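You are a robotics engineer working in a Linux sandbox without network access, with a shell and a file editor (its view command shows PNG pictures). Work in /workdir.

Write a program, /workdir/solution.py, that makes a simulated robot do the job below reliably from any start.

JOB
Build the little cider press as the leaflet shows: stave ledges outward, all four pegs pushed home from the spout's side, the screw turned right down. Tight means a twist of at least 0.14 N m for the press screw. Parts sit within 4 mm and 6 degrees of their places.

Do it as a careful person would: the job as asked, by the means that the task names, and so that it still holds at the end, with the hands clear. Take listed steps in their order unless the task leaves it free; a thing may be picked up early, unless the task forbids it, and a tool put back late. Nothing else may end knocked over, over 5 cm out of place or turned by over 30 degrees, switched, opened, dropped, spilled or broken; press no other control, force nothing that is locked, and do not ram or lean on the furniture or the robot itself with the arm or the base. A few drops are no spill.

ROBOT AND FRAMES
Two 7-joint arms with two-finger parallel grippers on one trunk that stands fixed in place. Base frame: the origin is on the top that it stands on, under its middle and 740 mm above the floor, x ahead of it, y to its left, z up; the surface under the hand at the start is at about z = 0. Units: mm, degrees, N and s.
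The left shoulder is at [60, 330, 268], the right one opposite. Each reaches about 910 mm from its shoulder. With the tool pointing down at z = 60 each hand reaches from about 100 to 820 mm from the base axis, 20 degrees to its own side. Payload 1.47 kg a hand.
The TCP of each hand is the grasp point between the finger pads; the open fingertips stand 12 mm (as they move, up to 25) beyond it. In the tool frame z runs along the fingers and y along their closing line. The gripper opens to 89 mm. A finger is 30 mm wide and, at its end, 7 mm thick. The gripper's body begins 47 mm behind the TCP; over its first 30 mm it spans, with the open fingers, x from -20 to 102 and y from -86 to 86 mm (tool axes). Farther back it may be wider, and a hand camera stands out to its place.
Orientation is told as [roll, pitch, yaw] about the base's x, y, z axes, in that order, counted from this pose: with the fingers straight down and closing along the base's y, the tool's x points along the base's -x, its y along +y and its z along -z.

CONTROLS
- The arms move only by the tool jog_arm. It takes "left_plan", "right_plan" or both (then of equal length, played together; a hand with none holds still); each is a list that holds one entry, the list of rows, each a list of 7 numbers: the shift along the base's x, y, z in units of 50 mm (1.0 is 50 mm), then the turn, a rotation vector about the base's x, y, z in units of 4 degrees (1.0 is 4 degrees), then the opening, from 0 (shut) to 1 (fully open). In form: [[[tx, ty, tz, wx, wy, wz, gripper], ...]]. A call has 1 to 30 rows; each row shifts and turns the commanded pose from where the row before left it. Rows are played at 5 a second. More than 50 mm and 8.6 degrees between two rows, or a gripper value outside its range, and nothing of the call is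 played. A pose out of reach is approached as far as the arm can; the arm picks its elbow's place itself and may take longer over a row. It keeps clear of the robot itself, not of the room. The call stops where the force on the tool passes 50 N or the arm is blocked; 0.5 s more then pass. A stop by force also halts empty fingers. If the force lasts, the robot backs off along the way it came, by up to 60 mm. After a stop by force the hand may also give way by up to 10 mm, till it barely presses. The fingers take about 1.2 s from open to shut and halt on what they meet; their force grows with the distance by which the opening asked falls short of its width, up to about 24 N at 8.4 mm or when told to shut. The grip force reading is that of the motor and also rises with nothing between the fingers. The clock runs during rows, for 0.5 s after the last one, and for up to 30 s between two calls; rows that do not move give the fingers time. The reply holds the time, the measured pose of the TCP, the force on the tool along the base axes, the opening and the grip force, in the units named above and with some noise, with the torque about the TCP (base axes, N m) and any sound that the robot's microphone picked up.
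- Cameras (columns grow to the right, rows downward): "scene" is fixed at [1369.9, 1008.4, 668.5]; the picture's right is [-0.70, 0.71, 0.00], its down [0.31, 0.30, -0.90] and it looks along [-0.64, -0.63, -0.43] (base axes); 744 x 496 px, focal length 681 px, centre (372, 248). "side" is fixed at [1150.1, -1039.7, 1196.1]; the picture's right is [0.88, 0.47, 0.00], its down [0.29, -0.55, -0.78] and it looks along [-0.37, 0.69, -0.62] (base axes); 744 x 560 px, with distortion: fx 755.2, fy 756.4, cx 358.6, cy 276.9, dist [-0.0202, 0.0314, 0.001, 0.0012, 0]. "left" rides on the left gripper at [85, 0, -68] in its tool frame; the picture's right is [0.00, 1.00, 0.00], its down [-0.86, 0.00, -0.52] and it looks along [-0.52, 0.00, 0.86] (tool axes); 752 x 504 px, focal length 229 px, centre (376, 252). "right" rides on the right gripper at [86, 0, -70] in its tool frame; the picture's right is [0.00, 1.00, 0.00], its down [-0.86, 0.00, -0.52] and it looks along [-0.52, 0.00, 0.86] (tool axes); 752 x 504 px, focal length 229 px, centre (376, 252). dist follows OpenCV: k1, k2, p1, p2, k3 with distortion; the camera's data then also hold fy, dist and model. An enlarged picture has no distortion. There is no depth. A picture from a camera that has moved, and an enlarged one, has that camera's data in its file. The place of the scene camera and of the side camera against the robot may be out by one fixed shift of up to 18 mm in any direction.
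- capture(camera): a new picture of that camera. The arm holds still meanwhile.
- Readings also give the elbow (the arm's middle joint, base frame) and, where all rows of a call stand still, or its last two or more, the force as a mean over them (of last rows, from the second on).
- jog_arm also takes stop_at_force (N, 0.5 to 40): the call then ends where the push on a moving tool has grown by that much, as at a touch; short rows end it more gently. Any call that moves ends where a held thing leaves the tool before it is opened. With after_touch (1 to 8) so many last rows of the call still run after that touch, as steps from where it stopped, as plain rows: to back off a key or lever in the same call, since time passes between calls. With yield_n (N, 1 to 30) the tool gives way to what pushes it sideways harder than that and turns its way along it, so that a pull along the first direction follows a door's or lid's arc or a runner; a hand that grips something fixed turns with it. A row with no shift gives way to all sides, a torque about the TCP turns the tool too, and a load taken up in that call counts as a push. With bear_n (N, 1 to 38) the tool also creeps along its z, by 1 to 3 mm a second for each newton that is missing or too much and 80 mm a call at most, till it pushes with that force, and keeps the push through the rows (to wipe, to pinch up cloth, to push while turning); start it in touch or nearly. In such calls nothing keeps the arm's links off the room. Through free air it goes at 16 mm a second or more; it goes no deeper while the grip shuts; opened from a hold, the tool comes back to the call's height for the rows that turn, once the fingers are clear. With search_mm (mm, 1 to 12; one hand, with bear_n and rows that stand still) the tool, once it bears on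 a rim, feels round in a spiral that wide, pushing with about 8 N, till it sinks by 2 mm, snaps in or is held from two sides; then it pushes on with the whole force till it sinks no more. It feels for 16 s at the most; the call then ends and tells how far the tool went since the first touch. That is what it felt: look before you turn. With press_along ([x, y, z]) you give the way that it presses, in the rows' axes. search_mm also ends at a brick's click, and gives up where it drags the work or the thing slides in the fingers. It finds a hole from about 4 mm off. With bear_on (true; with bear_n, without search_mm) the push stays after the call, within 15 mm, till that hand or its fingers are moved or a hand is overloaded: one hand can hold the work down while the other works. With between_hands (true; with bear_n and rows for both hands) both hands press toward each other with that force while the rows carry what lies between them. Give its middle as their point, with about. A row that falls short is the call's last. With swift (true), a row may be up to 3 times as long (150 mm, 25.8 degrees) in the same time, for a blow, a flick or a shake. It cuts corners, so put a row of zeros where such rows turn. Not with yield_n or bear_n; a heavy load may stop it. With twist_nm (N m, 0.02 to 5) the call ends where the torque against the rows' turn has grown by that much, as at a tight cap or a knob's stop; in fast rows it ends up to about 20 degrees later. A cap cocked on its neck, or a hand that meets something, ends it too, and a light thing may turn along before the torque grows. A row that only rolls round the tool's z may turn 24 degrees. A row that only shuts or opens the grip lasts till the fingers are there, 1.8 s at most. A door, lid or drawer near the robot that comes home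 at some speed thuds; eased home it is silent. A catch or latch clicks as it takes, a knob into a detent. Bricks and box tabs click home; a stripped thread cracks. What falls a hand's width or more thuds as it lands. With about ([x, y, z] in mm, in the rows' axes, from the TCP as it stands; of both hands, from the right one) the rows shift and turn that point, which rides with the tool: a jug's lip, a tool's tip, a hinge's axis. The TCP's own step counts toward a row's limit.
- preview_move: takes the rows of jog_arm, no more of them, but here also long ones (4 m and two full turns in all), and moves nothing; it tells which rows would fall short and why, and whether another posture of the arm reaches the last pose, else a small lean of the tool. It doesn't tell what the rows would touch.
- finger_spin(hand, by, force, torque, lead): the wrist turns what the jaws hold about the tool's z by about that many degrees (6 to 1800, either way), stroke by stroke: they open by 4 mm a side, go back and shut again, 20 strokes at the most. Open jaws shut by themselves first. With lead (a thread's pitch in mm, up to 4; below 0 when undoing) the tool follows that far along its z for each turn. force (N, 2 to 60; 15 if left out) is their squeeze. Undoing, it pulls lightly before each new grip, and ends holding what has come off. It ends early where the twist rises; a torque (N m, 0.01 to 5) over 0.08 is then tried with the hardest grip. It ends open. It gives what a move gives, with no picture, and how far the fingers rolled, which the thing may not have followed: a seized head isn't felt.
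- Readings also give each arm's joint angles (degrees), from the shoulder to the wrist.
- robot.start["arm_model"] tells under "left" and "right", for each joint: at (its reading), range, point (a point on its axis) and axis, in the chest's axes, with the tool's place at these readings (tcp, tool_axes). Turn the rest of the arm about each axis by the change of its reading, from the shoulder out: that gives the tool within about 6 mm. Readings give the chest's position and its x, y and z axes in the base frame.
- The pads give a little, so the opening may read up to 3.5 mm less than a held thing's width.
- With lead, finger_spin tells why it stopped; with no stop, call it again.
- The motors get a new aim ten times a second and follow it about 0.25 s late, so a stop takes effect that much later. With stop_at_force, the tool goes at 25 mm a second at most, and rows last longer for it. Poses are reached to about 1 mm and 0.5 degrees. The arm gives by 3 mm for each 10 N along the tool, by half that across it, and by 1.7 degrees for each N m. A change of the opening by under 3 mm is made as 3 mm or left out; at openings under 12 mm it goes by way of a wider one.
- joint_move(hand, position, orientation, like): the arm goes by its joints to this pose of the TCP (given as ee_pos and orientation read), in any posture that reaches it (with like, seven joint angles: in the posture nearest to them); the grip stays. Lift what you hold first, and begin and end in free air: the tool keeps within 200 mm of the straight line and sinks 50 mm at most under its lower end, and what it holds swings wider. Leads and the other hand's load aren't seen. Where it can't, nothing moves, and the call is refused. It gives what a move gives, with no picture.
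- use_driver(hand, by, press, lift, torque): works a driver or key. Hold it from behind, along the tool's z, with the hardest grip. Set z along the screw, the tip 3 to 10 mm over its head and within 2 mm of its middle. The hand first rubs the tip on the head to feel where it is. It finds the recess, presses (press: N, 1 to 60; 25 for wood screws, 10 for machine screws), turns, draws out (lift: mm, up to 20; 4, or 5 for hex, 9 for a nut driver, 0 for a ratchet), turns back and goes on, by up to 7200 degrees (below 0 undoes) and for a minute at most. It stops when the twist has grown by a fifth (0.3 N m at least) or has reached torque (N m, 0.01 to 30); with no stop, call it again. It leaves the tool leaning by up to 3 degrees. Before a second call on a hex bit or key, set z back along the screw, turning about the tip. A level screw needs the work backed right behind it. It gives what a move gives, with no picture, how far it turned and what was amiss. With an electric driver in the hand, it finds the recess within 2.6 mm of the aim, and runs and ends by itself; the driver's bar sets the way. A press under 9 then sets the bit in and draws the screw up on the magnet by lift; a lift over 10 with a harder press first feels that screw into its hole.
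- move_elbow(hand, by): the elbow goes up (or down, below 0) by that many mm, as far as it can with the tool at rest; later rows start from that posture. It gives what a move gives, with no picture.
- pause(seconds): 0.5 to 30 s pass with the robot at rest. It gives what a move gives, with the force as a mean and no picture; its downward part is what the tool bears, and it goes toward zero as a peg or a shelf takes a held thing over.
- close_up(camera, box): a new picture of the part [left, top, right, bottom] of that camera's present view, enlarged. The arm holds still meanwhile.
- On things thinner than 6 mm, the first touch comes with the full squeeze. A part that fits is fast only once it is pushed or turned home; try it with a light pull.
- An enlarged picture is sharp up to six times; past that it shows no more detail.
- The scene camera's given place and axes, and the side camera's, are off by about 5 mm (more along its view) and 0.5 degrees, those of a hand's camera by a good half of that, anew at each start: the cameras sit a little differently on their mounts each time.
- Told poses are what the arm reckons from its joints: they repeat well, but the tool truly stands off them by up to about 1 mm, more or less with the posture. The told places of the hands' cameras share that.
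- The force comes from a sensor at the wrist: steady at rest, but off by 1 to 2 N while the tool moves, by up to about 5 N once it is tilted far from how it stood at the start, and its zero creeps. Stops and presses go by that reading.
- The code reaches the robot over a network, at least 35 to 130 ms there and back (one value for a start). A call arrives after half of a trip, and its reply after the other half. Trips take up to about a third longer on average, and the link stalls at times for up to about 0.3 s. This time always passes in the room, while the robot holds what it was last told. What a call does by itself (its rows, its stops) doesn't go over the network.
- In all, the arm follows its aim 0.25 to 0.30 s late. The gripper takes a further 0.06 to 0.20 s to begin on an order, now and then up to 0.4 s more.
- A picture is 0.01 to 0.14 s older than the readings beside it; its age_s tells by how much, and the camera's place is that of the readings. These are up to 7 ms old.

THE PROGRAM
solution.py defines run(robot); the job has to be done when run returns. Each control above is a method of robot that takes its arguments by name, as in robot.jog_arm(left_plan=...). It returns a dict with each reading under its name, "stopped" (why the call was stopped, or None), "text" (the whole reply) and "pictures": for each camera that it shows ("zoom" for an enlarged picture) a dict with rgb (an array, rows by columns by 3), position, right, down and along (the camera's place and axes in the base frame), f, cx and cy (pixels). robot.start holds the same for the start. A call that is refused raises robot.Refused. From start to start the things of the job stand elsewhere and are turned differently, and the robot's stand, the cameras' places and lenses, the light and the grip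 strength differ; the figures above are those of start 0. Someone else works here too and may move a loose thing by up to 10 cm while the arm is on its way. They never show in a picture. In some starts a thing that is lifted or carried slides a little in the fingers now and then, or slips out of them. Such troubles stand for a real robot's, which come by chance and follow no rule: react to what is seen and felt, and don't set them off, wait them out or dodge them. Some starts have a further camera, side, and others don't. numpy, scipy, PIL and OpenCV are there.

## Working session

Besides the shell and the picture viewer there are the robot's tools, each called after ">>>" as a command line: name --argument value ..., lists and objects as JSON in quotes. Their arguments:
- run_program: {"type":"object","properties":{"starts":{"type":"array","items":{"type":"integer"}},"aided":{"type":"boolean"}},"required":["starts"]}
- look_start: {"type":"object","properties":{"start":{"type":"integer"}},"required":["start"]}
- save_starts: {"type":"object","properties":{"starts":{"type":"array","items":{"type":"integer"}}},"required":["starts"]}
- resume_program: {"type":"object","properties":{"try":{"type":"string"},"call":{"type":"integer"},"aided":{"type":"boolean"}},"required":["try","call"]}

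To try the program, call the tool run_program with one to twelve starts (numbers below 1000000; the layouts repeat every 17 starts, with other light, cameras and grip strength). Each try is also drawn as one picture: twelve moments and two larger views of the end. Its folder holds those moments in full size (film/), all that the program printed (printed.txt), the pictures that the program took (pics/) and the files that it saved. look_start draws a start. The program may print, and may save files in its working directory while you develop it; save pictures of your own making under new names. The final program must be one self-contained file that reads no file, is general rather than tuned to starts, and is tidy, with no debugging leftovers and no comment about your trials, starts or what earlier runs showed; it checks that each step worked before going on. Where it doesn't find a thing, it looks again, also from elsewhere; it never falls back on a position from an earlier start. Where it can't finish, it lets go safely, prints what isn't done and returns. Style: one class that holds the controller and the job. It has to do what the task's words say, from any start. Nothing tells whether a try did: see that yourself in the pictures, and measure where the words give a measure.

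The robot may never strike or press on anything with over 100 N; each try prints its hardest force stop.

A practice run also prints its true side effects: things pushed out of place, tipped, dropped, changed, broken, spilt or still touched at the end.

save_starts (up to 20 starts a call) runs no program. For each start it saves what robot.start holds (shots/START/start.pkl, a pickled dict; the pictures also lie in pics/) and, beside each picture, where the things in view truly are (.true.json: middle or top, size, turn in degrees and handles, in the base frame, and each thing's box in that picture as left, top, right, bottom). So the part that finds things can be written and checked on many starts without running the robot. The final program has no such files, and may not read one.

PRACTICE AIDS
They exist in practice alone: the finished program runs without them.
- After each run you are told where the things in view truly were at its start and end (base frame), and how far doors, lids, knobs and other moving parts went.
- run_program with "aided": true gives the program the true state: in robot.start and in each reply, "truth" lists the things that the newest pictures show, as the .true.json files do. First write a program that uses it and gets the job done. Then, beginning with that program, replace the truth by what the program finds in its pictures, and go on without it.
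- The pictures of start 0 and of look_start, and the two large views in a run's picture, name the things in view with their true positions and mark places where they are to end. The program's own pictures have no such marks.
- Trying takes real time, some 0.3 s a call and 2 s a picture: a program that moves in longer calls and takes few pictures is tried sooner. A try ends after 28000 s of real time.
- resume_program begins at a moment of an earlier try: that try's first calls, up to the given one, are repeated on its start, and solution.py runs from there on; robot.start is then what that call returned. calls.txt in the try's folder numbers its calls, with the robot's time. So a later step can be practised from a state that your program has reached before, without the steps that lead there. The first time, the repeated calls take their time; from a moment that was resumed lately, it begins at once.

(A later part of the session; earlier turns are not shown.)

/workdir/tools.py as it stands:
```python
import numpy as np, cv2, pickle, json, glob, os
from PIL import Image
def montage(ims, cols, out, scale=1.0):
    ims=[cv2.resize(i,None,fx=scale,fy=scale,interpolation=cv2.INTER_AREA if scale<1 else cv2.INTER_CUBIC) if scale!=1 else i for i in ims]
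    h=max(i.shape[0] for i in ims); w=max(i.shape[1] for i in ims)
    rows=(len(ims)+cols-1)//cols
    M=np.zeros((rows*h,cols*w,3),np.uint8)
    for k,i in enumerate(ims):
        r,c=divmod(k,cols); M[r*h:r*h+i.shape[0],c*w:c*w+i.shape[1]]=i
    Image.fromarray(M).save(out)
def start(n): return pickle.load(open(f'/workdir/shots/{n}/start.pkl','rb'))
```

View /workdir/tmp/m1.png

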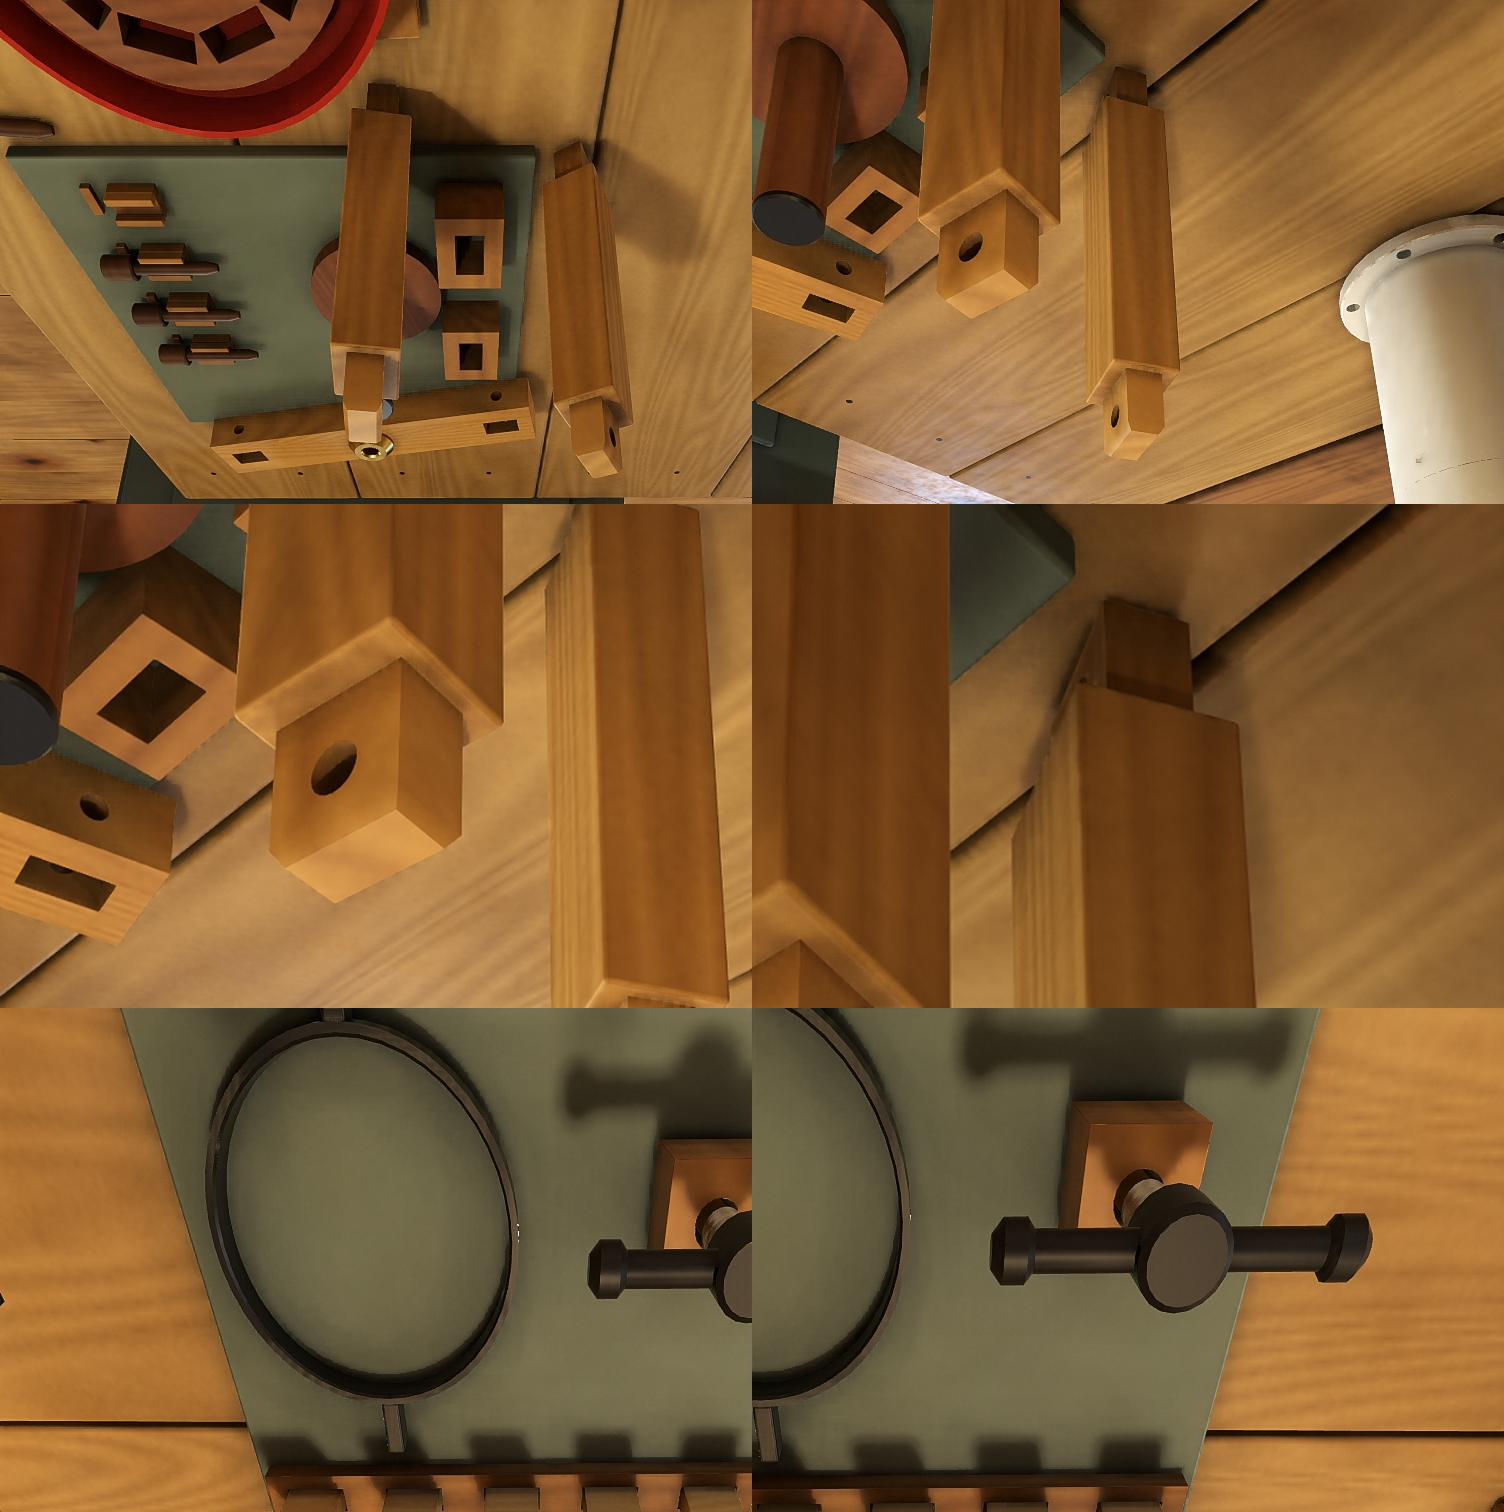

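```bash
cd /workdir; cat > ba.py <<'E'
from tools import *
from scipy.spatial.transform import Rotation as Rot
from scipy.optimize import least_squares
def axes(l): 
    A=np.array([l['right'],l['down'],l['along']]).T
    u,_,v=np.linalg.svd(A); return u@v
def feats(l):
    g=cv2.cvtColor(l['rgb'],cv2.COLOR_RGB2GRAY)
    k,d=cv2.SIFT_create(3000,contrastThreshold=0.01).detectAndCompute(g,None)
    uv=np.array([x.pt for x in k])+0.5-0.25
    return np.c_[(uv-[l['cx'],l['cy']])/l['f'],np.ones(len(uv))],d
def calib(L,idx,per=True):
    F={i:feats(L[i]) for i in idx}
    key={}
    for i in idx: key.setdefault(tuple(np.round(L[i]['p'])),len(key))
    vid={i:key[tuple(np.round(L[i]['p']))] for i in idx}
    M=[]
    for a in idx:
        for b in idx:
            if b<=a or vid[a]==vid[b]: continue
            if np.linalg.norm(L[a]['position']-L[b]['position'])>230: continue
            m=cv2.BFMatcher().knnMatch(F[a][1],F[b][1],k=2)
            m=[x for x,y in m if x.distance<0.7*y.distance]
            if len(m)<10: continue
            ra=F[a][0][[x.queryIdx for x in m]]; rb=F[b][0][[x.trainIdx for x in m]]
            M.append((a,b,ra,rb))
    def cam(i,x):
        A=axes(L[i]); c=L[i]['position']+A@x[:3]; A=A@Rot.from_rotvec(x[3:6],degrees=True).as_matrix()
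        if len(x)>6:
            y=x[6+6*vid[i]:12+6*vid[i]]; c=c+y[:3]; A=Rot.from_rotvec(y[3:],degrees=True).as_matrix()@A
        return c,A
    def res(x):
        C={i:cam(i,x) for i in idx}; out=[]
        for a,b,ra,rb in M:
            ca,A=C[a]; cb,B=C[b]; da=ra@A.T; db=rb@B.T; t=cb-ca; t=t/np.linalg.norm(t)
            na=np.cross(t,db)@A; nb=np.cross(t,da)@B
            out.append((da*np.cross(t,db)).sum(1)/np.sqrt((na[:,:2]**2).sum(1)/L[a]['f']**2+(nb[:,:2]**2).sum(1)/L[b]['f']**2))
        if len(x)>6: out.append((x[6:].reshape(-1,6)/[.4,.4,.4,.05,.05,.05]).ravel()*.5)
        return np.concatenate(out)
    x=np.zeros(6)
    for fs in(3,1): x=least_squares(res,x,loss='cauchy',f_scale=fs).x
    r=res(x); print('mount',x.round(3),len(r),np.median(abs(r)))
    if per:
        x=least_squares(res,np.r_[x,np.zeros(6*len(key))],loss='cauchy',f_scale=.7,max_nfev=25).x
        r=res(x); print('mount',x[:6].round(3),np.median(abs(r))); print(x[6:].reshape(-1,6).std(0).round(3))
    return x,cam
if __name__=='__main__':
    L=pickle.load(open('runs/004_start16/log.pkl','rb'))
    for i in (0,20,52): print(L[i]['R'].T@(L[i]['position']-L[i]['p']), (L[i]['R'].T@axes(L[i])).T.round(4).tolist(),L[i]['f'],L[i]['cx'],L[i]['cy'],L[i]['box'])
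    for idx in (list(range(52)),list(range(52,64))):
        x,cam=calib(L,idx)
        for i in idx: L[i]['c'],L[i]['A']=cam(i,x)
    pickle.dump(L[:64],open('tmp/L16.pkl','wb'))
E
time python3 ba.py
```

```text
[ 86.36402685  -0.09492974 -70.00061324] [[-0.0027, 1.0, -0.0], [-0.856, -0.0024, -0.5171], [-0.5171, -0.0014, 0.856]] 450.3 379.0 452.8 [184, 22, 565, 278]
[ 86.76004822  -0.46282042 -69.98485429] [[-0.0012, 1.0, -0.0005], [-0.8555, -0.0013, -0.5178], [-0.5178, -0.0002, 0.8555]] 364.4 352.1 401.5 [155, 0, 627, 291]
[ 86.31878748   0.14502436 -70.60613214] [[-0.0024, 1.0, -0.0006], [-0.8554, -0.0024, -0.5179], [-0.5179, -0.0008, 0.8554]] 359.8 377.6 396.5 [136, 0, 614, 310]
mount [0.334 0.78  4.32  0.178 0.105 0.105] 22652 27.90247956546038
mount [0.712 1.63  3.341 0.173 0.072 0.045] 26.964057604387865
[0.353 0.218 0.202 0.045 0.054 0.028]
mount [ 2.876  1.824  2.847 -0.18  -0.118  0.347] 1474 0.6007091839523502
mount [ 2.222  2.312  2.097 -0.156  0.185 -0.073] 0.5472133468150117
[0.001 0.154 0.064 0.014 0.008 0.017]
real	1m58.483s
user	2m10.729s
sys	0m1.334s
```

```bash
cd /workdir; cat > vis0.py <<'E'
import numpy as np, cv2
from scipy.spatial import ConvexHull, cKDTree
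from scipy.spatial.transform import Rotation as Rot
def rv(v): return Rot.from_rotvec(np.array(v,float),degrees=True).as_matrix()
def frame(p=(0,0,0),R=np.eye(3)):
    T=np.eye(4); T[:3,:3]=R; T[:3,3]=p; return T
def apply(T,P): return np.asarray(P)@T[:3,:3].T+T[:3,3]
def unit(v): return v/np.maximum(np.linalg.norm(v,axis=-1,keepdims=True),1e-9)
def box(x0,x1,y0,y1,z0,z1): return np.array([[x,y,z] for x in(x0,x1) for y in(y0,y1) for z in(z0,z1)],float)
def lathe(prof,n=32,ax=2):
    a=(np.arange(n)+.5)*2*np.pi/n; k=2/(1+np.cos(np.pi/n))
    P=np.concatenate([np.c_[k*r*np.cos(a),k*r*np.sin(a),np.full(n,z)] for r,z in prof])
    return np.roll(P,ax-2,axis=1)
def rect(x0,x1,y0,y1,z): return np.array([[x0,y0,z],[x1,y0,z],[x1,y1,z],[x0,y1,z]],float)
class Shape:
    def __init__(s,step=3.): s.rows=[]; s.solids=[]; s.step=step
    def edge(s,a,b,n1,n2,soft=False):
        L=np.linalg.norm(b-a); n=max(1,int(round(L/s.step)))
        for t in (np.arange(n)+.5)/n: s.rows.append(np.r_[a+t*(b-a),(b-a)/L,n1,n2,soft])
    def loop(s,P,n1,n2=None):
        for a,b in zip(P,np.roll(P,-1,0)): s.edge(a,b,n1,n1 if n2 is None else n2)
    def hull(s,P,edges=True,solid=True):
        h=ConvexHull(P); eq=h.equations
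        if solid: s.solids.append(np.unique(eq.round(5),axis=0))
        if edges:
            for i,(tri,nb) in enumerate(zip(h.simplices,h.neighbors)):
                for k,j in enumerate(nb):
                    c=eq[i,:3]@eq[j,:3]
                    if j>i and c<0.99995:
                        a,b=P[np.delete(tri,k)]; s.edge(a,b,eq[i,:3],eq[j,:3],c>0.93)
    def done(s):
        r=np.array(s.rows); s.P,s.T,s.N1,s.N2,s.soft=r[:,:3],r[:,3:6],r[:,6:9],r[:,9:12],r[:,12]>0; return s
    def hides(s,eye,P):
        hid=np.zeros(len(P),bool)
        for eq in s.solids:
            a=P@eq[:,:3].T+eq[:,3]+0.3; b=eq[:,:3]@eye+eq[:,3]+0.3
            d=b-a; t=-a/np.where(abs(d)<1e-9,1e-9,d)
            hid|=np.maximum(np.where(d<0,t,0).max(1),0)<np.minimum(np.where(d>=0,t,1).min(1),1)
        return hid
    def seen(s,eye):
        v=unit(eye-s.P); a=(v*s.N1).sum(1); b=(v*s.N2).sum(1)
        i=np.nonzero(np.where(s.soft,a*b<0,np.maximum(a,b)>0.05))[0]
        return i[~s.hides(eye,s.P[i])]
class View:
    def __init__(s,l,mount=np.zeros(6)):
        A=np.array([l['right'],l['down'],l['along']]).T; u,_,v=np.linalg.svd(A); s.A0=u@v; s.c0=np.array(l['position'],float)
        s.f,s.cx,s.cy,s.rgb=l['f'],l['cx']-.5,l['cy']-.5,l['rgb']; s.l=l
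        s.img=cv2.GaussianBlur(np.log(s.rgb.astype(np.float32)+12),(0,0),0.7); s.set(mount)
    def set(s,m,own=np.zeros(6)):
        s.c=s.c0+s.A0@m[:3]+own[:3]; s.A=rv(own[3:])@s.A0@rv(m[3:])
    def project(s,P):
        v=(P-s.c)@s.A; return s.f*v[...,:2]/v[...,2:]+[s.cx,s.cy]
    def ray(s,uv): return s.A@np.array([(uv[0]-s.cx)/s.f,(uv[1]-s.cy)/s.f,1])
    def profiles(s,P,T,w):
        u=s.project(P); t=unit(s.project(P+T*.1)-u); n=np.c_[-t[:,1],t[:,0]]
        H,W=s.rgb.shape[:2]; ok=(u[:,0]>3)&(u[:,0]<W-4)&(u[:,1]>3)&(u[:,1]<H-4)&((P-s.c)@s.A[:,2]>20)
        d=np.arange(-w-1,w+1.01,.5); S=0
        for k in(-1.5,0,1.5):
            q=((u+k*t)[:,None]+d[None,:,None]*n[:,None]).astype(np.float32)
            S=S+cv2.remap(s.img,q[...,0],q[...,1],cv2.INTER_LINEAR,borderMode=cv2.BORDER_REPLICATE)/3
        G=np.linalg.norm(S[:,4:]-S[:,:-4],axis=2)/2
        return u,n,ok,d[2:-2],G
def match(v,P,T,sig):
    w=int(np.ceil(max(3,2.5*sig)))
    u,n,ok,d,G=v.profiles(P,T,w)
    pk=np.zeros_like(G,bool); pk[:,1:-1]=(G[:,1:-1]>=G[:,:-2])&(G[:,1:-1]>G[:,2:])
    sc=pk*G/(G+.06)*np.exp(-.5*(d/sig)**2); j=sc.argmax(1).clip(1,len(d)-2); i=np.arange(len(j))
    a,b,c=G[i,j-1],G[i,j],G[i,j+1]; off=d[j]+.25*(a-c)/np.minimum(a-2*b+c,-1e-9)
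    return u,n,off,ok*sc[i,j]*(b>.015)
def draw(v,items,scale=1):
    im=cv2.resize(v.rgb,None,fx=scale,fy=scale,interpolation=cv2.INTER_CUBIC).copy()
    for sh,T in items:
        i=sh.seen(apply(np.linalg.inv(T),v.c))
        for u in (v.project(apply(T,sh.P[i]))+.5)*scale-.5:
            if abs(u).max()<5000: cv2.circle(im,tuple(int(round(x*16)) for x in u),14,(0,255,255),-1,cv2.LINE_AA,4)
    return im
def measure(build,par,T,views,free,sigs=(3,2,1.5,1,.7,.5,.4,.3,.3),mount=None,dof=(0,1,2,3,4,5),own=None,prior=5.,verbose=True):
    """fit shape parameters, pose, (mount), (per-view corrections)"""
    par=dict(par); par0=dict(par); nf=len(free); nd=len(dof); nm=6*(mount is not None)
    if own is not None:
        key={}; vid=[key.setdefault(tuple(np.round(v.c0)),len(key)) for v in views]; O=np.zeros((len(key),6))
    no=0 if own is None else O.size
    for sig in sigs:
        sh=build(**par); tree=None; D=[]
        for k in free:
            s2=build(**{**par,k:par[k]+.02})
            ft=lambda s:np.c_[s.P,10*abs(s.T),5*(s.N1+s.N2)]
            j=cKDTree(ft(s2)).query(ft(sh))[1]; d=s2.P[j]-sh.P; d-=s2.T[j]*(d*s2.T[j]).sum(1,keepdims=True); d/=.02
            d[np.linalg.norm(d,axis=1)>4]=0; D.append(d)
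        Js,rs,ws=[],[],[]
        for vi,v in enumerate(views):
            i=sh.seen(apply(np.linalg.inv(T),v.c)); P=apply(T,sh.P[i])
            if len(i)==0: continue
            k=v.f/np.median(np.linalg.norm(P-v.c,axis=1))
            u,n,off,w=match(v,P,sh.T[i]@T[:3,:3].T,max(sig*k,.8))
            G=np.stack([((v.project(P+e*.01)-u)*n).sum(1)/.01 for e in np.eye(3)],1)
            J=np.zeros((len(i),nf+nd+nm+no))
            for a in range(nf): J[:,a]=(G*(D[a][i]@T[:3,:3].T)).sum(1)
            J[:,nf:nf+nd]=np.c_[G,np.cross(P-T[:3,3],G)*np.pi/180][:,list(dof)]
            C=-np.c_[G,np.cross(P-v.c,G)*np.pi/180]
            if nm: J[:,nf+nd:nf+nd+6]=np.c_[C[:,:3]@v.A,C[:,3:]@v.A]
            if no: J[:,nf+nd+nm+6*vid[vi]:][:,:6]=C
            Js.append(J/k);rs.append(off/k);ws.append(w)
        J=np.concatenate(Js);r=np.concatenate(rs);w=np.concatenate(ws)
        pw=np.r_[np.full(nf,1/prior**2),np.full(nd,1e-3),np.full(nm,1e-2),np.tile(1/np.array(own)**2,len(O)) if no else []]*1.0
        px=np.r_[[par0[k]-par[k] for k in free],np.zeros(nd+nm),-O.ravel() if no else []]
        x=np.zeros(J.shape[1])
        for _ in range(5):
            ww=w/(1+((r-J@x)/(sig*.6))**2); x=np.linalg.solve(J.T@(J*ww[:,None])+np.diag(pw),J.T@(ww*r)+pw*px)
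        for a,k in enumerate(free): par[k]+=x[a]
        e=np.zeros(6); e[list(dof)]=x[nf:nf+nd]; T=frame(T[:3,3]+e[:3],rv(e[3:])@T[:3,:3])
        if nm: mount+=x[nf+nd:nf+nd+6]
        if no: O+=x[nf+nd+nm:].reshape(-1,6)
        if nm:
            for vi,v in enumerate(views): v.set(mount,O[vid[vi]] if no else np.zeros(6))
        elif no:
            for vi,v in enumerate(views):
                y=x[nf+nd:].reshape(-1,6)[vid[vi]]; v.c=v.c+y[:3]; v.A=rv(y[3:])@v.A
    if verbose:
        print({k:round(float(par[k]),2) for k in free}); print('pose',T[:3,3].round(2),Rot.from_matrix(T[:3,:3]).as_euler('xyz',degrees=True).round(2),'med',np.median(abs(r[w>.1])).round(3),'inl',(w>.15).mean().round(2))
        if nm: print('mount',mount.round(3))
        if no: print('own',O.std(0).round(3))
    return par,T
def tri(*obs):
    A=np.zeros((3,3));b=np.zeros(3)
    for v,uv in obs:
        d=unit(v.ray(uv)); M=np.eye(3)-np.outer(d,d); A+=M; b+=M@v.c
    return np.linalg.solve(A,b)
E
cat > m_bed.py <<'E'
from tools import *; from vis0 import *
L=pickle.load(open('runs/004_start16/log.pkl','rb'))
V=[View(l) for l in L]
Z=np.array([0,0,1.])
def bed(R=86,Ri=82,zt=72,Rd=70,zd=68,r0=45,r1=57,sw=14.5,bl=145,bw=22,zb=48,z0=10,mx=118,ml=14.5,mw=9,zh=30,rh=5,sp=107,sx=12,zs=62,fx0=45,fx1=80,fy=80,fy1=80,zf=10):
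    s=Shape()
    s.hull(box(-bl,bl,-bw,bw,z0,zb))
    s.hull(lathe([(R-1,zb+3),(R-1,zd-2)]),edges=False)
    s.loop(lathe([(R,zt)],96),Z); s.loop(lathe([(Ri,zt)],96),Z); s.loop(lathe([(Rd,zd)],96),Z)
    for k in range(10): s.loop(rect(r0,r1,-sw,sw,zd)@rv([0,0,36*k]).T,Z)
    for g in(-1,1):
        s.loop(rect(g*mx-ml,g*mx+ml,-mw,mw,zb),Z)
        for q in (-1,1): s.loop(lathe([(rh,q*bw)],16,1)+[g*mx,0,zh],np.array([0,q,0.]))
        s.hull(box(g*fx0,g*fx1,-fy,fy1,0,zf))
        s.edge(np.array([g*sx,-sp,zs]),np.array([g*sx,-R,zs]),Z,Z)
    return s.done()
if __name__=='__main__':
    m=np.array([0.5,1.5,3.,.17,.07,.05])
    for v in V[:52]: v.set(m)
    print('slot',tri((V[7],(1131-752,48)),(V[3],(977-752,688-504))),tri((V[6],(160,263)),(V[8],(161,1271-1008))),tri((V[6],(130,237)),(V[8],(130,1250-1008))))
    T=frame([493,216,0],rv([0,0,2]))
    montage([draw(V[i],[(bed(),T)]) for i in(6,8,2,12)],2,'tmp/m1.png')
E
python3 m_bed.py
```

```text
slot [491.41338385 164.99800758  14.59579948] [624.29302094 223.28347995  51.31852694] [638.60263043 209.07634852  50.34504856]
```

View /workdir/tmp/m1.png

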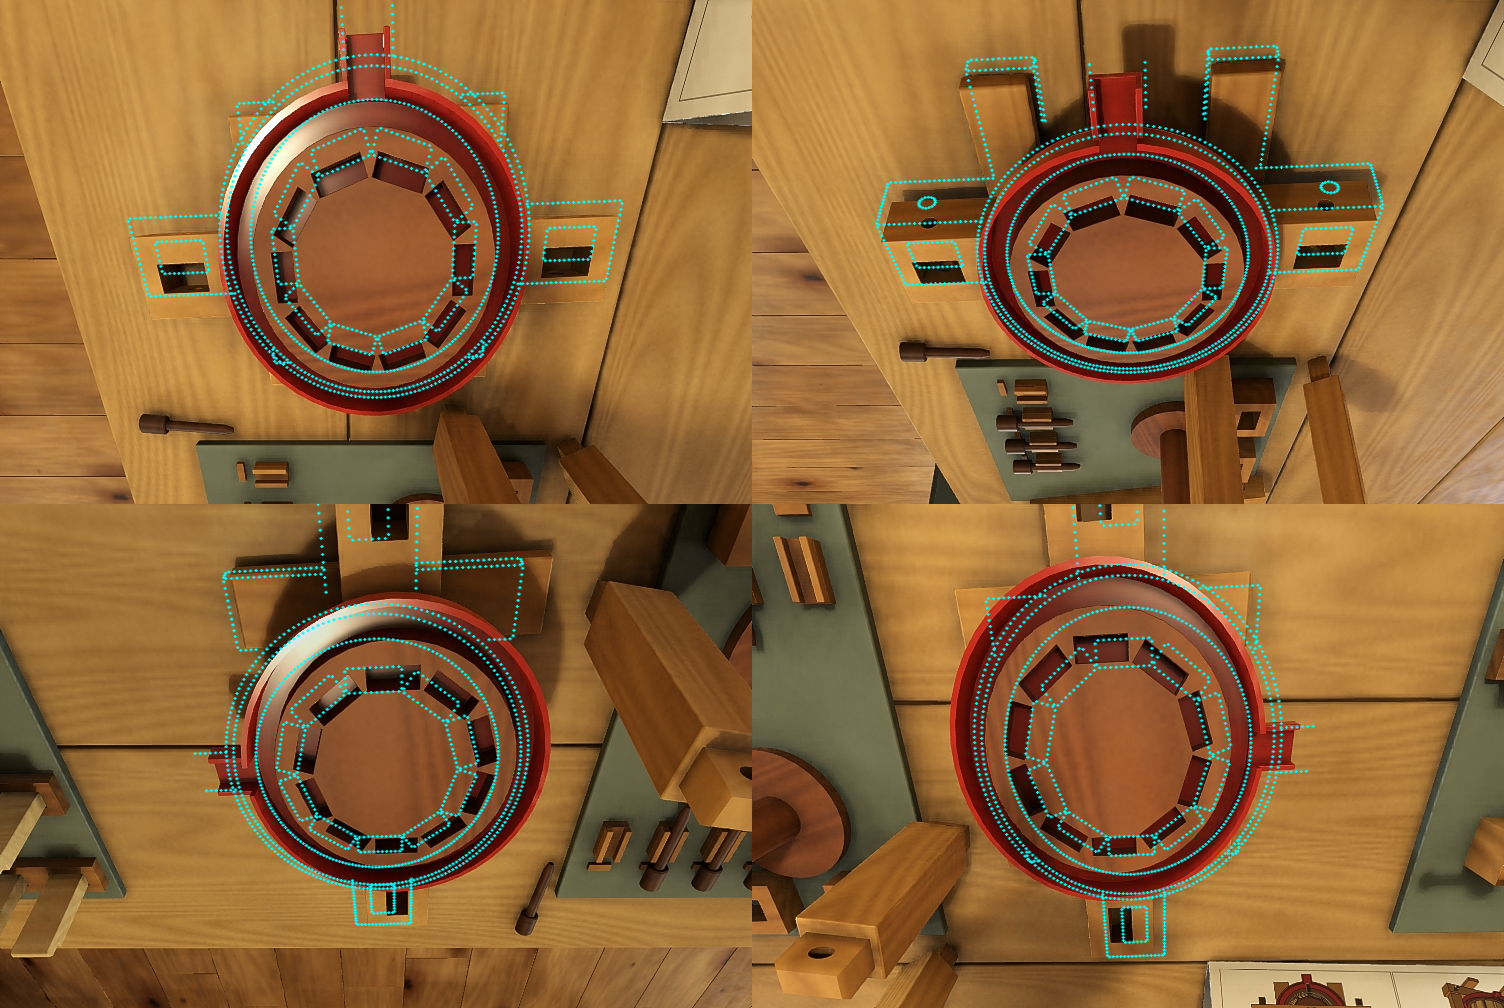

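```bash
cd /workdir; cat > m2.py <<'E'
from m_bed import *
import inspect
par={k:v.default for k,v in inspect.signature(bed).parameters.items()}
par.update(mx=116,fy=85,fy1=85,sw=13.5,zb=50,zh=32,z0=12,zf=12)
m=np.array([0.5,1.5,3.,.17,.07,.05])
for v in V[:52]: v.set(m)
T=frame([492.6,227,0],rv([0,0,2]))
fr=[k for k in par if k not in('zt','sp')]
par,T=measure(bed,par,T,V[:20],[],mount=m,dof=(0,1,2,5))
par,T=measure(bed,par,T,V[:20],fr,mount=m,dof=(0,1,2,3,4,5))
par,T=measure(bed,par,T,V[:20],fr,mount=m,dof=(0,1,2,3,4,5),own=[.05,.05,.05,.01,.01,.01],sigs=(1,.6,.4,.3,.2,.2))
pickle.dump((par,T,m),open('tmp/bedfit.pkl','wb'))
montage([draw(V[i],[(bed(**par),T)]) for i in(6,8,3,13)],2,'tmp/m1.png')
E
time python3 m2.py
```

```text
{}
pose [493.13 226.94  -0.59] [0.  0.  2.7] med 0.334 inl 0.54
mount [-0.636  2.572  2.691  0.334  0.45  -0.268]
{'R': 84.52, 'Ri': 81.37, 'Rd': 69.5, 'zd': 67.94, 'r0': 45.76, 'r1': 57.66, 'sw': 13.91, 'bl': 144.2, 'bw': 23.84, 'zb': 50.07, 'z0': 14.38, 'mx': 117.52, 'ml': 14.31, 'mw': 8.37, 'zh': 35.34, 'rh': 4.61, 'sx': 12.25, 'zs': 58.12, 'fx0': 45.87, 'fx1': 79.59, 'fy': 83.82, 'fy1': 84.67, 'zf': 11.92}
pose [ 4.9354e+02  2.2688e+02 -3.0000e-02] [-0.07 -0.18  3.2 ] med 0.153 inl 0.71
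mount [-1.61   0.512  4.993  0.127  0.726 -0.448]
{'R': 84.63, 'Ri': 81.54, 'Rd': 69.57, 'zd': 67.95, 'r0': 45.81, 'r1': 57.73, 'sw': 13.93, 'bl': 144.36, 'bw': 23.86, 'zb': 50.09, 'z0': 14.37, 'mx': 117.64, 'ml': 14.33, 'mw': 8.37, 'zh': 35.34, 'rh': 4.62, 'sx': 12.26, 'zs': 58.15, 'fx0': 46.32, 'fx1': 79.57, 'fy': 83.89, 'fy1': 84.77, 'zf': 11.99}
pose [ 4.9353e+02  2.2688e+02 -1.6000e-01] [-0.03 -0.15  2.85] med 0.111 inl 0.72
mount [-0.781  0.646  4.771  0.142  0.46  -0.219]
own [0.03  0.034 0.006 0.007 0.006 0.005]
real	0m17.266s
user	0m18.906s
sys	0m0.564s
```

View /workdir/tmp/m1.png

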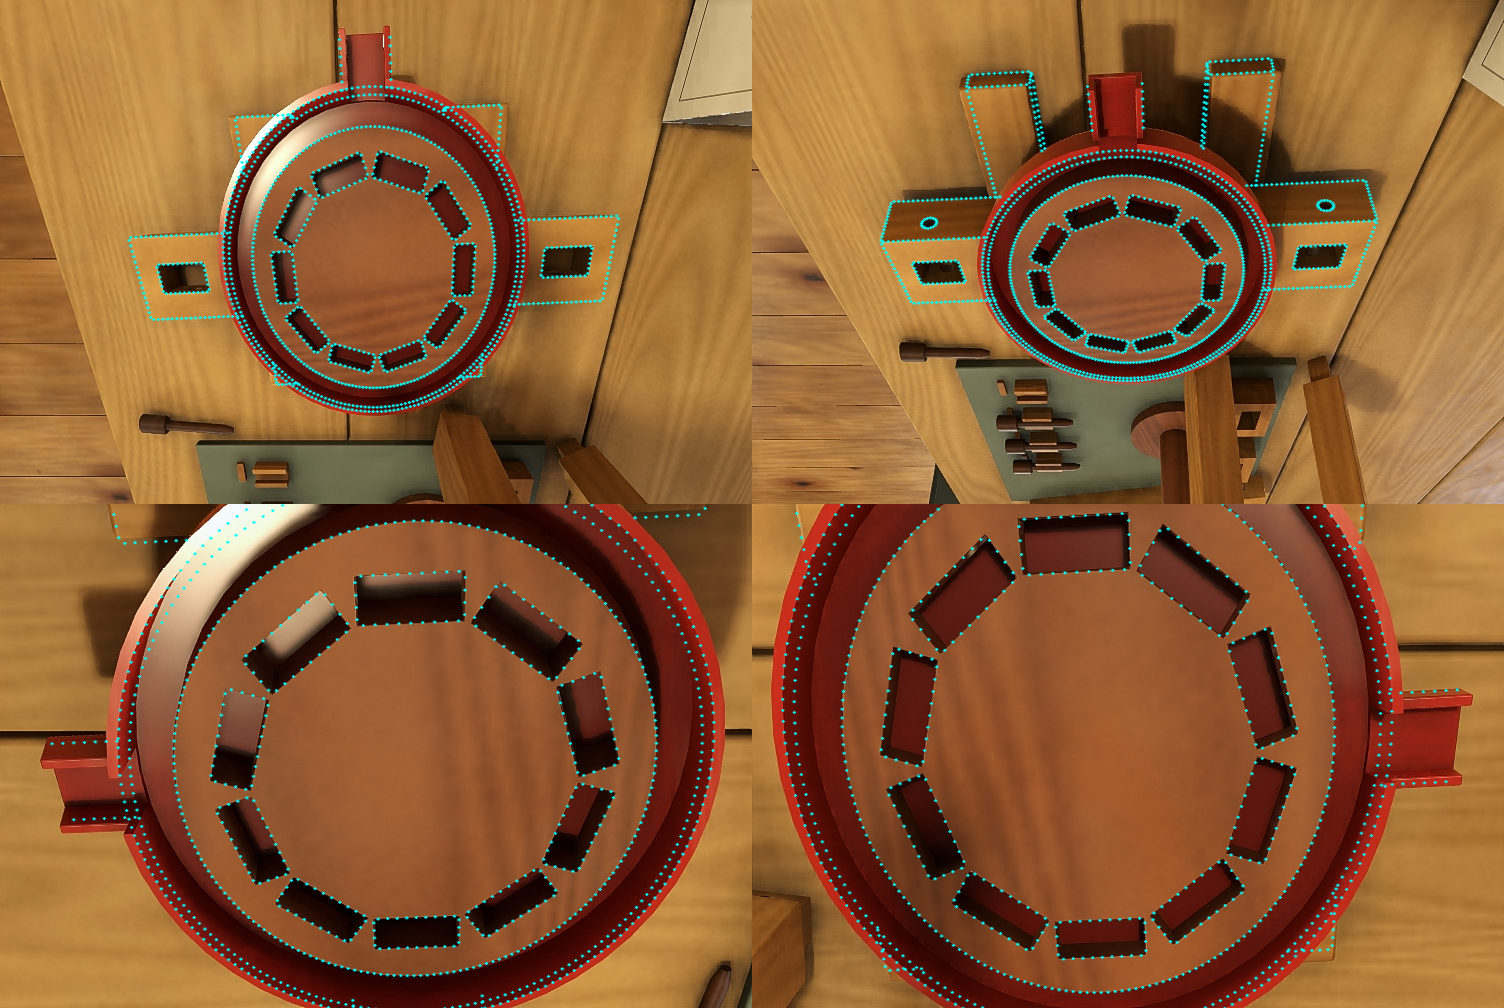

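```bash
cd /workdir; python3 - <<'E'
s=open('vis0.py').read()
s=s.replace("cv2.GaussianBlur(np.log(s.rgb.astype(np.float32)+12),(0,0),0.7)","cv2.GaussianBlur(s.rgb.astype(np.float32),(0,0),0.7)")
s=s.replace("""        G=np.linalg.norm(S[:,4:]-S[:,:-4],axis=2)/2
        return u,n,ok,d[2:-2],G""","""        G=np.linalg.norm(S[:,4:]-S[:,:-4],axis=2)/2
        return u,n,ok,d[2:-2],G,np.linalg.norm((S[:,4:]-S[:,:-4])/(S[:,4:]+S[:,:-4]+30),axis=2)""")
s=s.replace("u,n,ok,d,G=v.profiles","u,n,ok,d,G,C=v.profiles").replace("sc=pk*G/(G+.06)","sc=pk*C/(C+.05)").replace("(b>.015)","(C[i,j]>.012)")
open('vis0.py','w').write(s)
E
cat > m2.py <<'E'
from m_bed import *
import inspect
def defaults(f): return {k:v.default for k,v in inspect.signature(f).parameters.items()}
par,T,m=pickle.load(open('tmp/bedfit.pkl','rb'))
par.update(R=88,Ri=85,bl=145,fx1=84,fx0=48,zs=63,fy=85,fy1=85)
for v in V[:52]: v.set(m)
fr=[k for k in par if k not in('zt','sp','bl')]
W=V[:21]+[V[24],V[28],V[32],V[40]]
par,T=measure(bed,par,T,W,fr,mount=m,dof=(0,1,2,5),sigs=(2,1.5,1,.7,.5,.4,.3,.3,.3))
par,T=measure(bed,par,T,W,fr,mount=m,dof=(0,1,2,5),own=[.05,.05,.05,.01,.01,.01],sigs=(1,.6,.4,.3,.2,.2))
pickle.dump((par,T,m),open('tmp/bedfit2.pkl','wb'))
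E
python3 m2.py
cat > m3.py <<'E'
from m_bed import *
import inspect
def defaults(f): return {k:v.default for k,v in inspect.signature(f).parameters.items()}
_,_,m=pickle.load(open('tmp/bedfit2.pkl','rb'))
for v in V[:52]: v.set(m)
def upright(a=18,b=15,z0=28,z1=172,ta=13,tb=7.5,ua=13,ub=7.5,H=202,ch=3,cz=5,cb=0.02,h0=14,h1=186,rh=4.7):
    s=Shape(2.5)
    s.hull(box(-a,a,-b,b,z0,z1)); s.hull(box(-ta,ta,-tb,tb,0,z0))
    s.hull(np.r_[box(-ua,ua,-ub,ub,z1,H-cz),rect(-ua+ch,ua-ch,-ub,ub,H)])
    for q in(-1,1):
        s.loop(lathe([(rh,q*tb)],16,1)+[0,0,h0],np.array([0,q,0.])); s.loop(lathe([(rh,q*ub)],16,1)+[0,0,h1],np.array([0,q,0.]))
    return s.done()
def beam(bl=140,bw=22,H=32,mx=118,ml=14.3,mw=8.4,zh=15,rh=4.6,rb=18,rt=13,zb=39,ri=8,z1=34):
    s=Shape(); s.hull(box(-bl,bl,-bw,bw,0,H)); s.hull(lathe([(rb,H),(rb,z1),(rt,zb)]))
    s.loop(lathe([(ri,zb)],24),Z)
    for g in(-1,1):
        s.loop(rect(g*mx-ml,g*mx+ml,-mw,mw,H),Z)
        for q in (-1,1): s.loop(lathe([(rh,q*bw)],16,1)+[g*mx,0,zh],np.array([0,q,0.]))
    return s.done()
def peg(R=7.5,r=4.2,hl=18,L=55,tl=8,rt=2.5):
    s=Shape(1.5); s.hull(lathe([(R,-hl),(R,0)],24)); s.hull(lathe([(r,0),(r,L-tl),(rt,L)],24)); return s.done()
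def plate(R=44,h=12,r=14,H=104,hc=101):
    s=Shape(); s.hull(lathe([(R,0),(R,h)],48)); s.hull(lathe([(r,h),(r,H)])); s.loop(lathe([(r,hc)]),Z); return s.done()
if __name__=='__main__':
    print('beam',[tri((V[31],a),(V[35],b)).round(1) for a,b in[((104,1323-1008),(871-752,1315-1008)),((131,1396-1008),(902-752,1366-1008)),((688,1211-1008),(1426-752,1238-1008)),((685,1296-1008),(1416-752,1300-1008)),((393,1315-1008),(1141-752,1321-1008))]])
    print('peg',[tri((V[21],a),(V[25],b)).round(1) for a,b in[((1079-752,109),(325,634-504)),((1087-752,365),(336,862-504))]])
    U=upright(); T1=frame([429,350,0],rv([0,0,82]));T2=frame([321,382,0],rv([0,0,-62]))
    montage([draw(V[i],[(U,T1),(U,T2),(plate(),frame([447,461,10]))]) for i in(40,45,46,47)],2,'tmp/m1.png')
E
python3 m3.py
```

```text
{'R': 88.24, 'Ri': 85.12, 'Rd': 70.01, 'zd': 67.89, 'r0': 46.09, 'r1': 58.11, 'sw': 14.04, 'bw': 24.06, 'zb': 49.97, 'z0': 14.14, 'mx': 118.37, 'ml': 14.48, 'mw': 8.43, 'zh': 35.22, 'rh': 4.56, 'sx': 11.82, 'zs': 65.88, 'fx0': 48.33, 'fx1': 83.83, 'fy': 84.57, 'fy1': 85.1, 'zf': 12.87}
pose [4.9362e+02 2.2692e+02 1.5000e-01] [-0.03 -0.15  2.59] med 0.161 inl 0.68
mount [-0.887  1.303  2.73   0.092  0.371  0.025]
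{'R': 88.16, 'Ri': 85.05, 'Rd': 69.94, 'zd': 67.93, 'r0': 46.04, 'r1': 58.05, 'sw': 14.02, 'bw': 24.0, 'zb': 50.01, 'z0': 14.12, 'mx': 118.24, 'ml': 14.44, 'mw': 8.42, 'zh': 35.19, 'rh': 4.61, 'sx': 11.82, 'zs': 65.95, 'fx0': 48.52, 'fx1': 83.8, 'fy': 84.19, 'fy1': 85.06, 'zf': 13.47}
pose [4.9361e+02 2.2691e+02 9.0000e-02] [-0.03 -0.15  2.55] med 0.101 inl 0.68
mount [-0.302  1.25   3.029  0.107  0.267  0.005]
own [0.025 0.036 0.008 0.008 0.006 0.004]
beam [array([619.6, 628.2,  35.2]), array([608.8, 671.1,  39.6]), array([333. , 567.6,  34.6]), array([324.4, 612.3,  37.7]), array([472.4, 616.9,  47.9])]
peg [array([546.8, 437.4,  23.4]), array([616.8, 437.8,  27.8])]
```

View /workdir/tmp/m1.png

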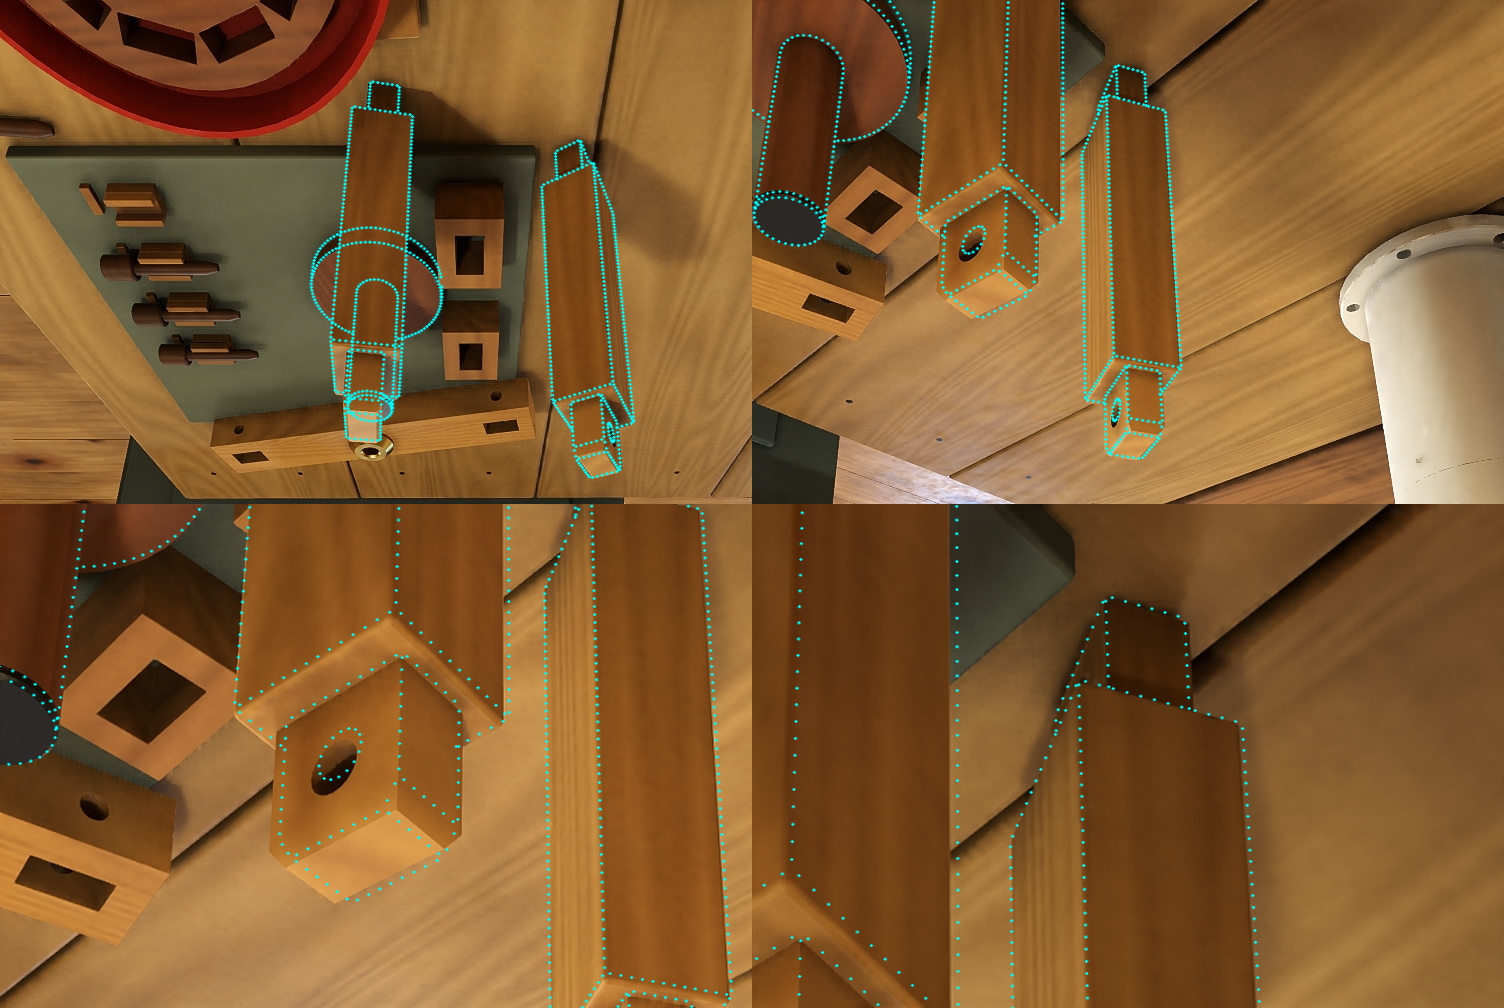

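```bash
cd /workdir; cat > m4.py <<'E'
from m3 import *
def upright(a=17.6,b=14.6,z0=28,z1=174,ta=14,tb=8,ua=14,ub=8,H=202,ch=3,cz=6,cb=2,h0=13,h1=189,rh=5):
    s=Shape(2.5)
    s.hull(box(-a,a,-b,b,z0,z1)); s.hull(box(-ta,ta,-tb,tb,0,z0))
    s.hull(np.r_[box(-ua,ua,-ub,ub,z1,H-cz),rect(-ua+ch,ua-ch,-ub+cb,ub-cb,H)])
    for q in(-1,1):
        s.loop(lathe([(rh,q*tb)],16,1)+[0,0,h0],np.array([0,q,0.])); s.loop(lathe([(rh,q*ub)],16,1)+[0,0,h1],np.array([0,q,0.]))
    return s.done()
if __name__=='__main__':
    own=[.05,.05,.05,.01,.01,.01]; out=[]
    for T in (frame([429,350,0],rv([0,0,82])),frame([321,382,0],rv([0,0,-62]))):
        par=defaults(upright)
        par,T=measure(upright,par,T,V[40:52],[],dof=(0,1,2,5),sigs=(1.5,1,.7,.5))
        par,T=measure(upright,par,T,V[40:52],[k for k in par if k!='H'],dof=(0,1,2,5),sigs=(1,.7,.5,.4,.3,.3),prior=1)
        out.append((upright(**par),T))
    ims=[draw(V[i],out[:1])[100:450,150:550] for i in(46,50)]
    par=defaults(beam); par.update(bl=146,bw=23,H=35,zb=45,z1=37)
    T=frame([471.4,620,2],rv([0,0,11.9])@rv([5,0,0]))
    W=[V[i] for i in(20,23,24,27,28,31,32,35,36,39,40)]
    par,T=measure(beam,par,T,W,list(par),prior=3); par,T=measure(beam,par,T,W,list(par),prior=3,sigs=(1.5,1,.6,.4,.3))
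    ims+=[draw(V[i],[(beam(**par),T)])[130:400] for i in(31,35)]
    par=defaults(peg); T=frame([601,437.6,22],rv([0,-90,0]))
    W=[V[i] for i in(21,25,29,33,37)]
    par,T=measure(peg,par,T,W,list(par),prior=2,sigs=(2,1.5,1,.6,.4,.3,.2))
    ims+=[draw(V[21],[(peg(**par),T)])[60:400]]
    par=defaults(plate); T=frame([447,461,10]); W=[V[i] for i in(22,26,30,34,38,45)]
    par,T=measure(plate,par,T,W,[k for k in par if k!='H'],prior=2,dof=(0,1,2),sigs=(2,1.5,1,.6,.4,.3,.2))
    ims+=[draw(V[26],[(plate(**par),T)])[60:420]]
    montage(ims,2,'tmp/m1.png')
E
python3 m4.py
```

```text
{}
pose [4.2953e+02 3.5012e+02 2.2000e-01] [ 0.    0.   81.37] med 0.209 inl 0.57
{'a': 17.66, 'b': 14.81, 'z0': 27.9, 'z1': 174.07, 'ta': 14.0, 'tb': 8.33, 'ua': 14.0, 'ub': 8.21, 'ch': 1.95, 'cz': 5.39, 'cb': 2.16, 'h0': 13.07, 'h1': 189.08, 'rh': 4.98}
pose [4.2938e+02 3.5029e+02 1.1000e-01] [ 0.    0.   81.19] med 0.157 inl 0.55
{}
pose [ 3.2091e+02  3.8202e+02 -2.4000e-01] [  0.     0.   -61.46] med 0.21 inl 0.55
{'a': 17.48, 'b': 14.85, 'z0': 27.57, 'z1': 174.03, 'ta': 14.18, 'tb': 7.76, 'ua': 14.3, 'ub': 8.02, 'ch': 2.38, 'cz': 5.91, 'cb': 1.92, 'h0': 13.09, 'h1': 188.95, 'rh': 4.84}
pose [ 3.2088e+02  3.8219e+02 -1.7000e-01] [  0.     0.   -62.06] med 0.143 inl 0.52
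{'bl': 145.22, 'bw': 23.75, 'H': 30.23, 'mx': 118.28, 'ml': 14.41, 'mw': 8.3, 'zh': 8.56, 'rh': 3.16, 'rb': 20.04, 'rt': 13.15, 'zb': 38.72, 'ri': 7.1, 'z1': 33.43}
pose [472.65 617.67   9.35] [ 0.37 -0.03 12.11] med 0.268 inl 0.85
{'bl': 145.23, 'bw': 23.84, 'H': 30.09, 'mx': 118.31, 'ml': 14.42, 'mw': 8.31, 'zh': 9.25, 'rh': 1.86, 'rb': 20.07, 'rt': 13.5, 'zb': 38.91, 'ri': 6.94, 'z1': 33.23}
pose [472.65 617.67   9.41] [ 0.19 -0.06 12.07] med 0.277 inl 0.87
{'R': 8.03, 'r': 4.33, 'hl': 18.54, 'L': 53.98, 'tl': 7.75, 'rt': 2.16}
pose [601.2  437.41  21.43] [-88.05 -83.31  88.3 ] med 0.202 inl 0.87
{'R': 44.03, 'h': 13.33, 'r': 14.96, 'hc': 102.25}
pose [447.17 460.93  10.3 ] [0. 0. 0.] med 0.208 inl 0.78
```

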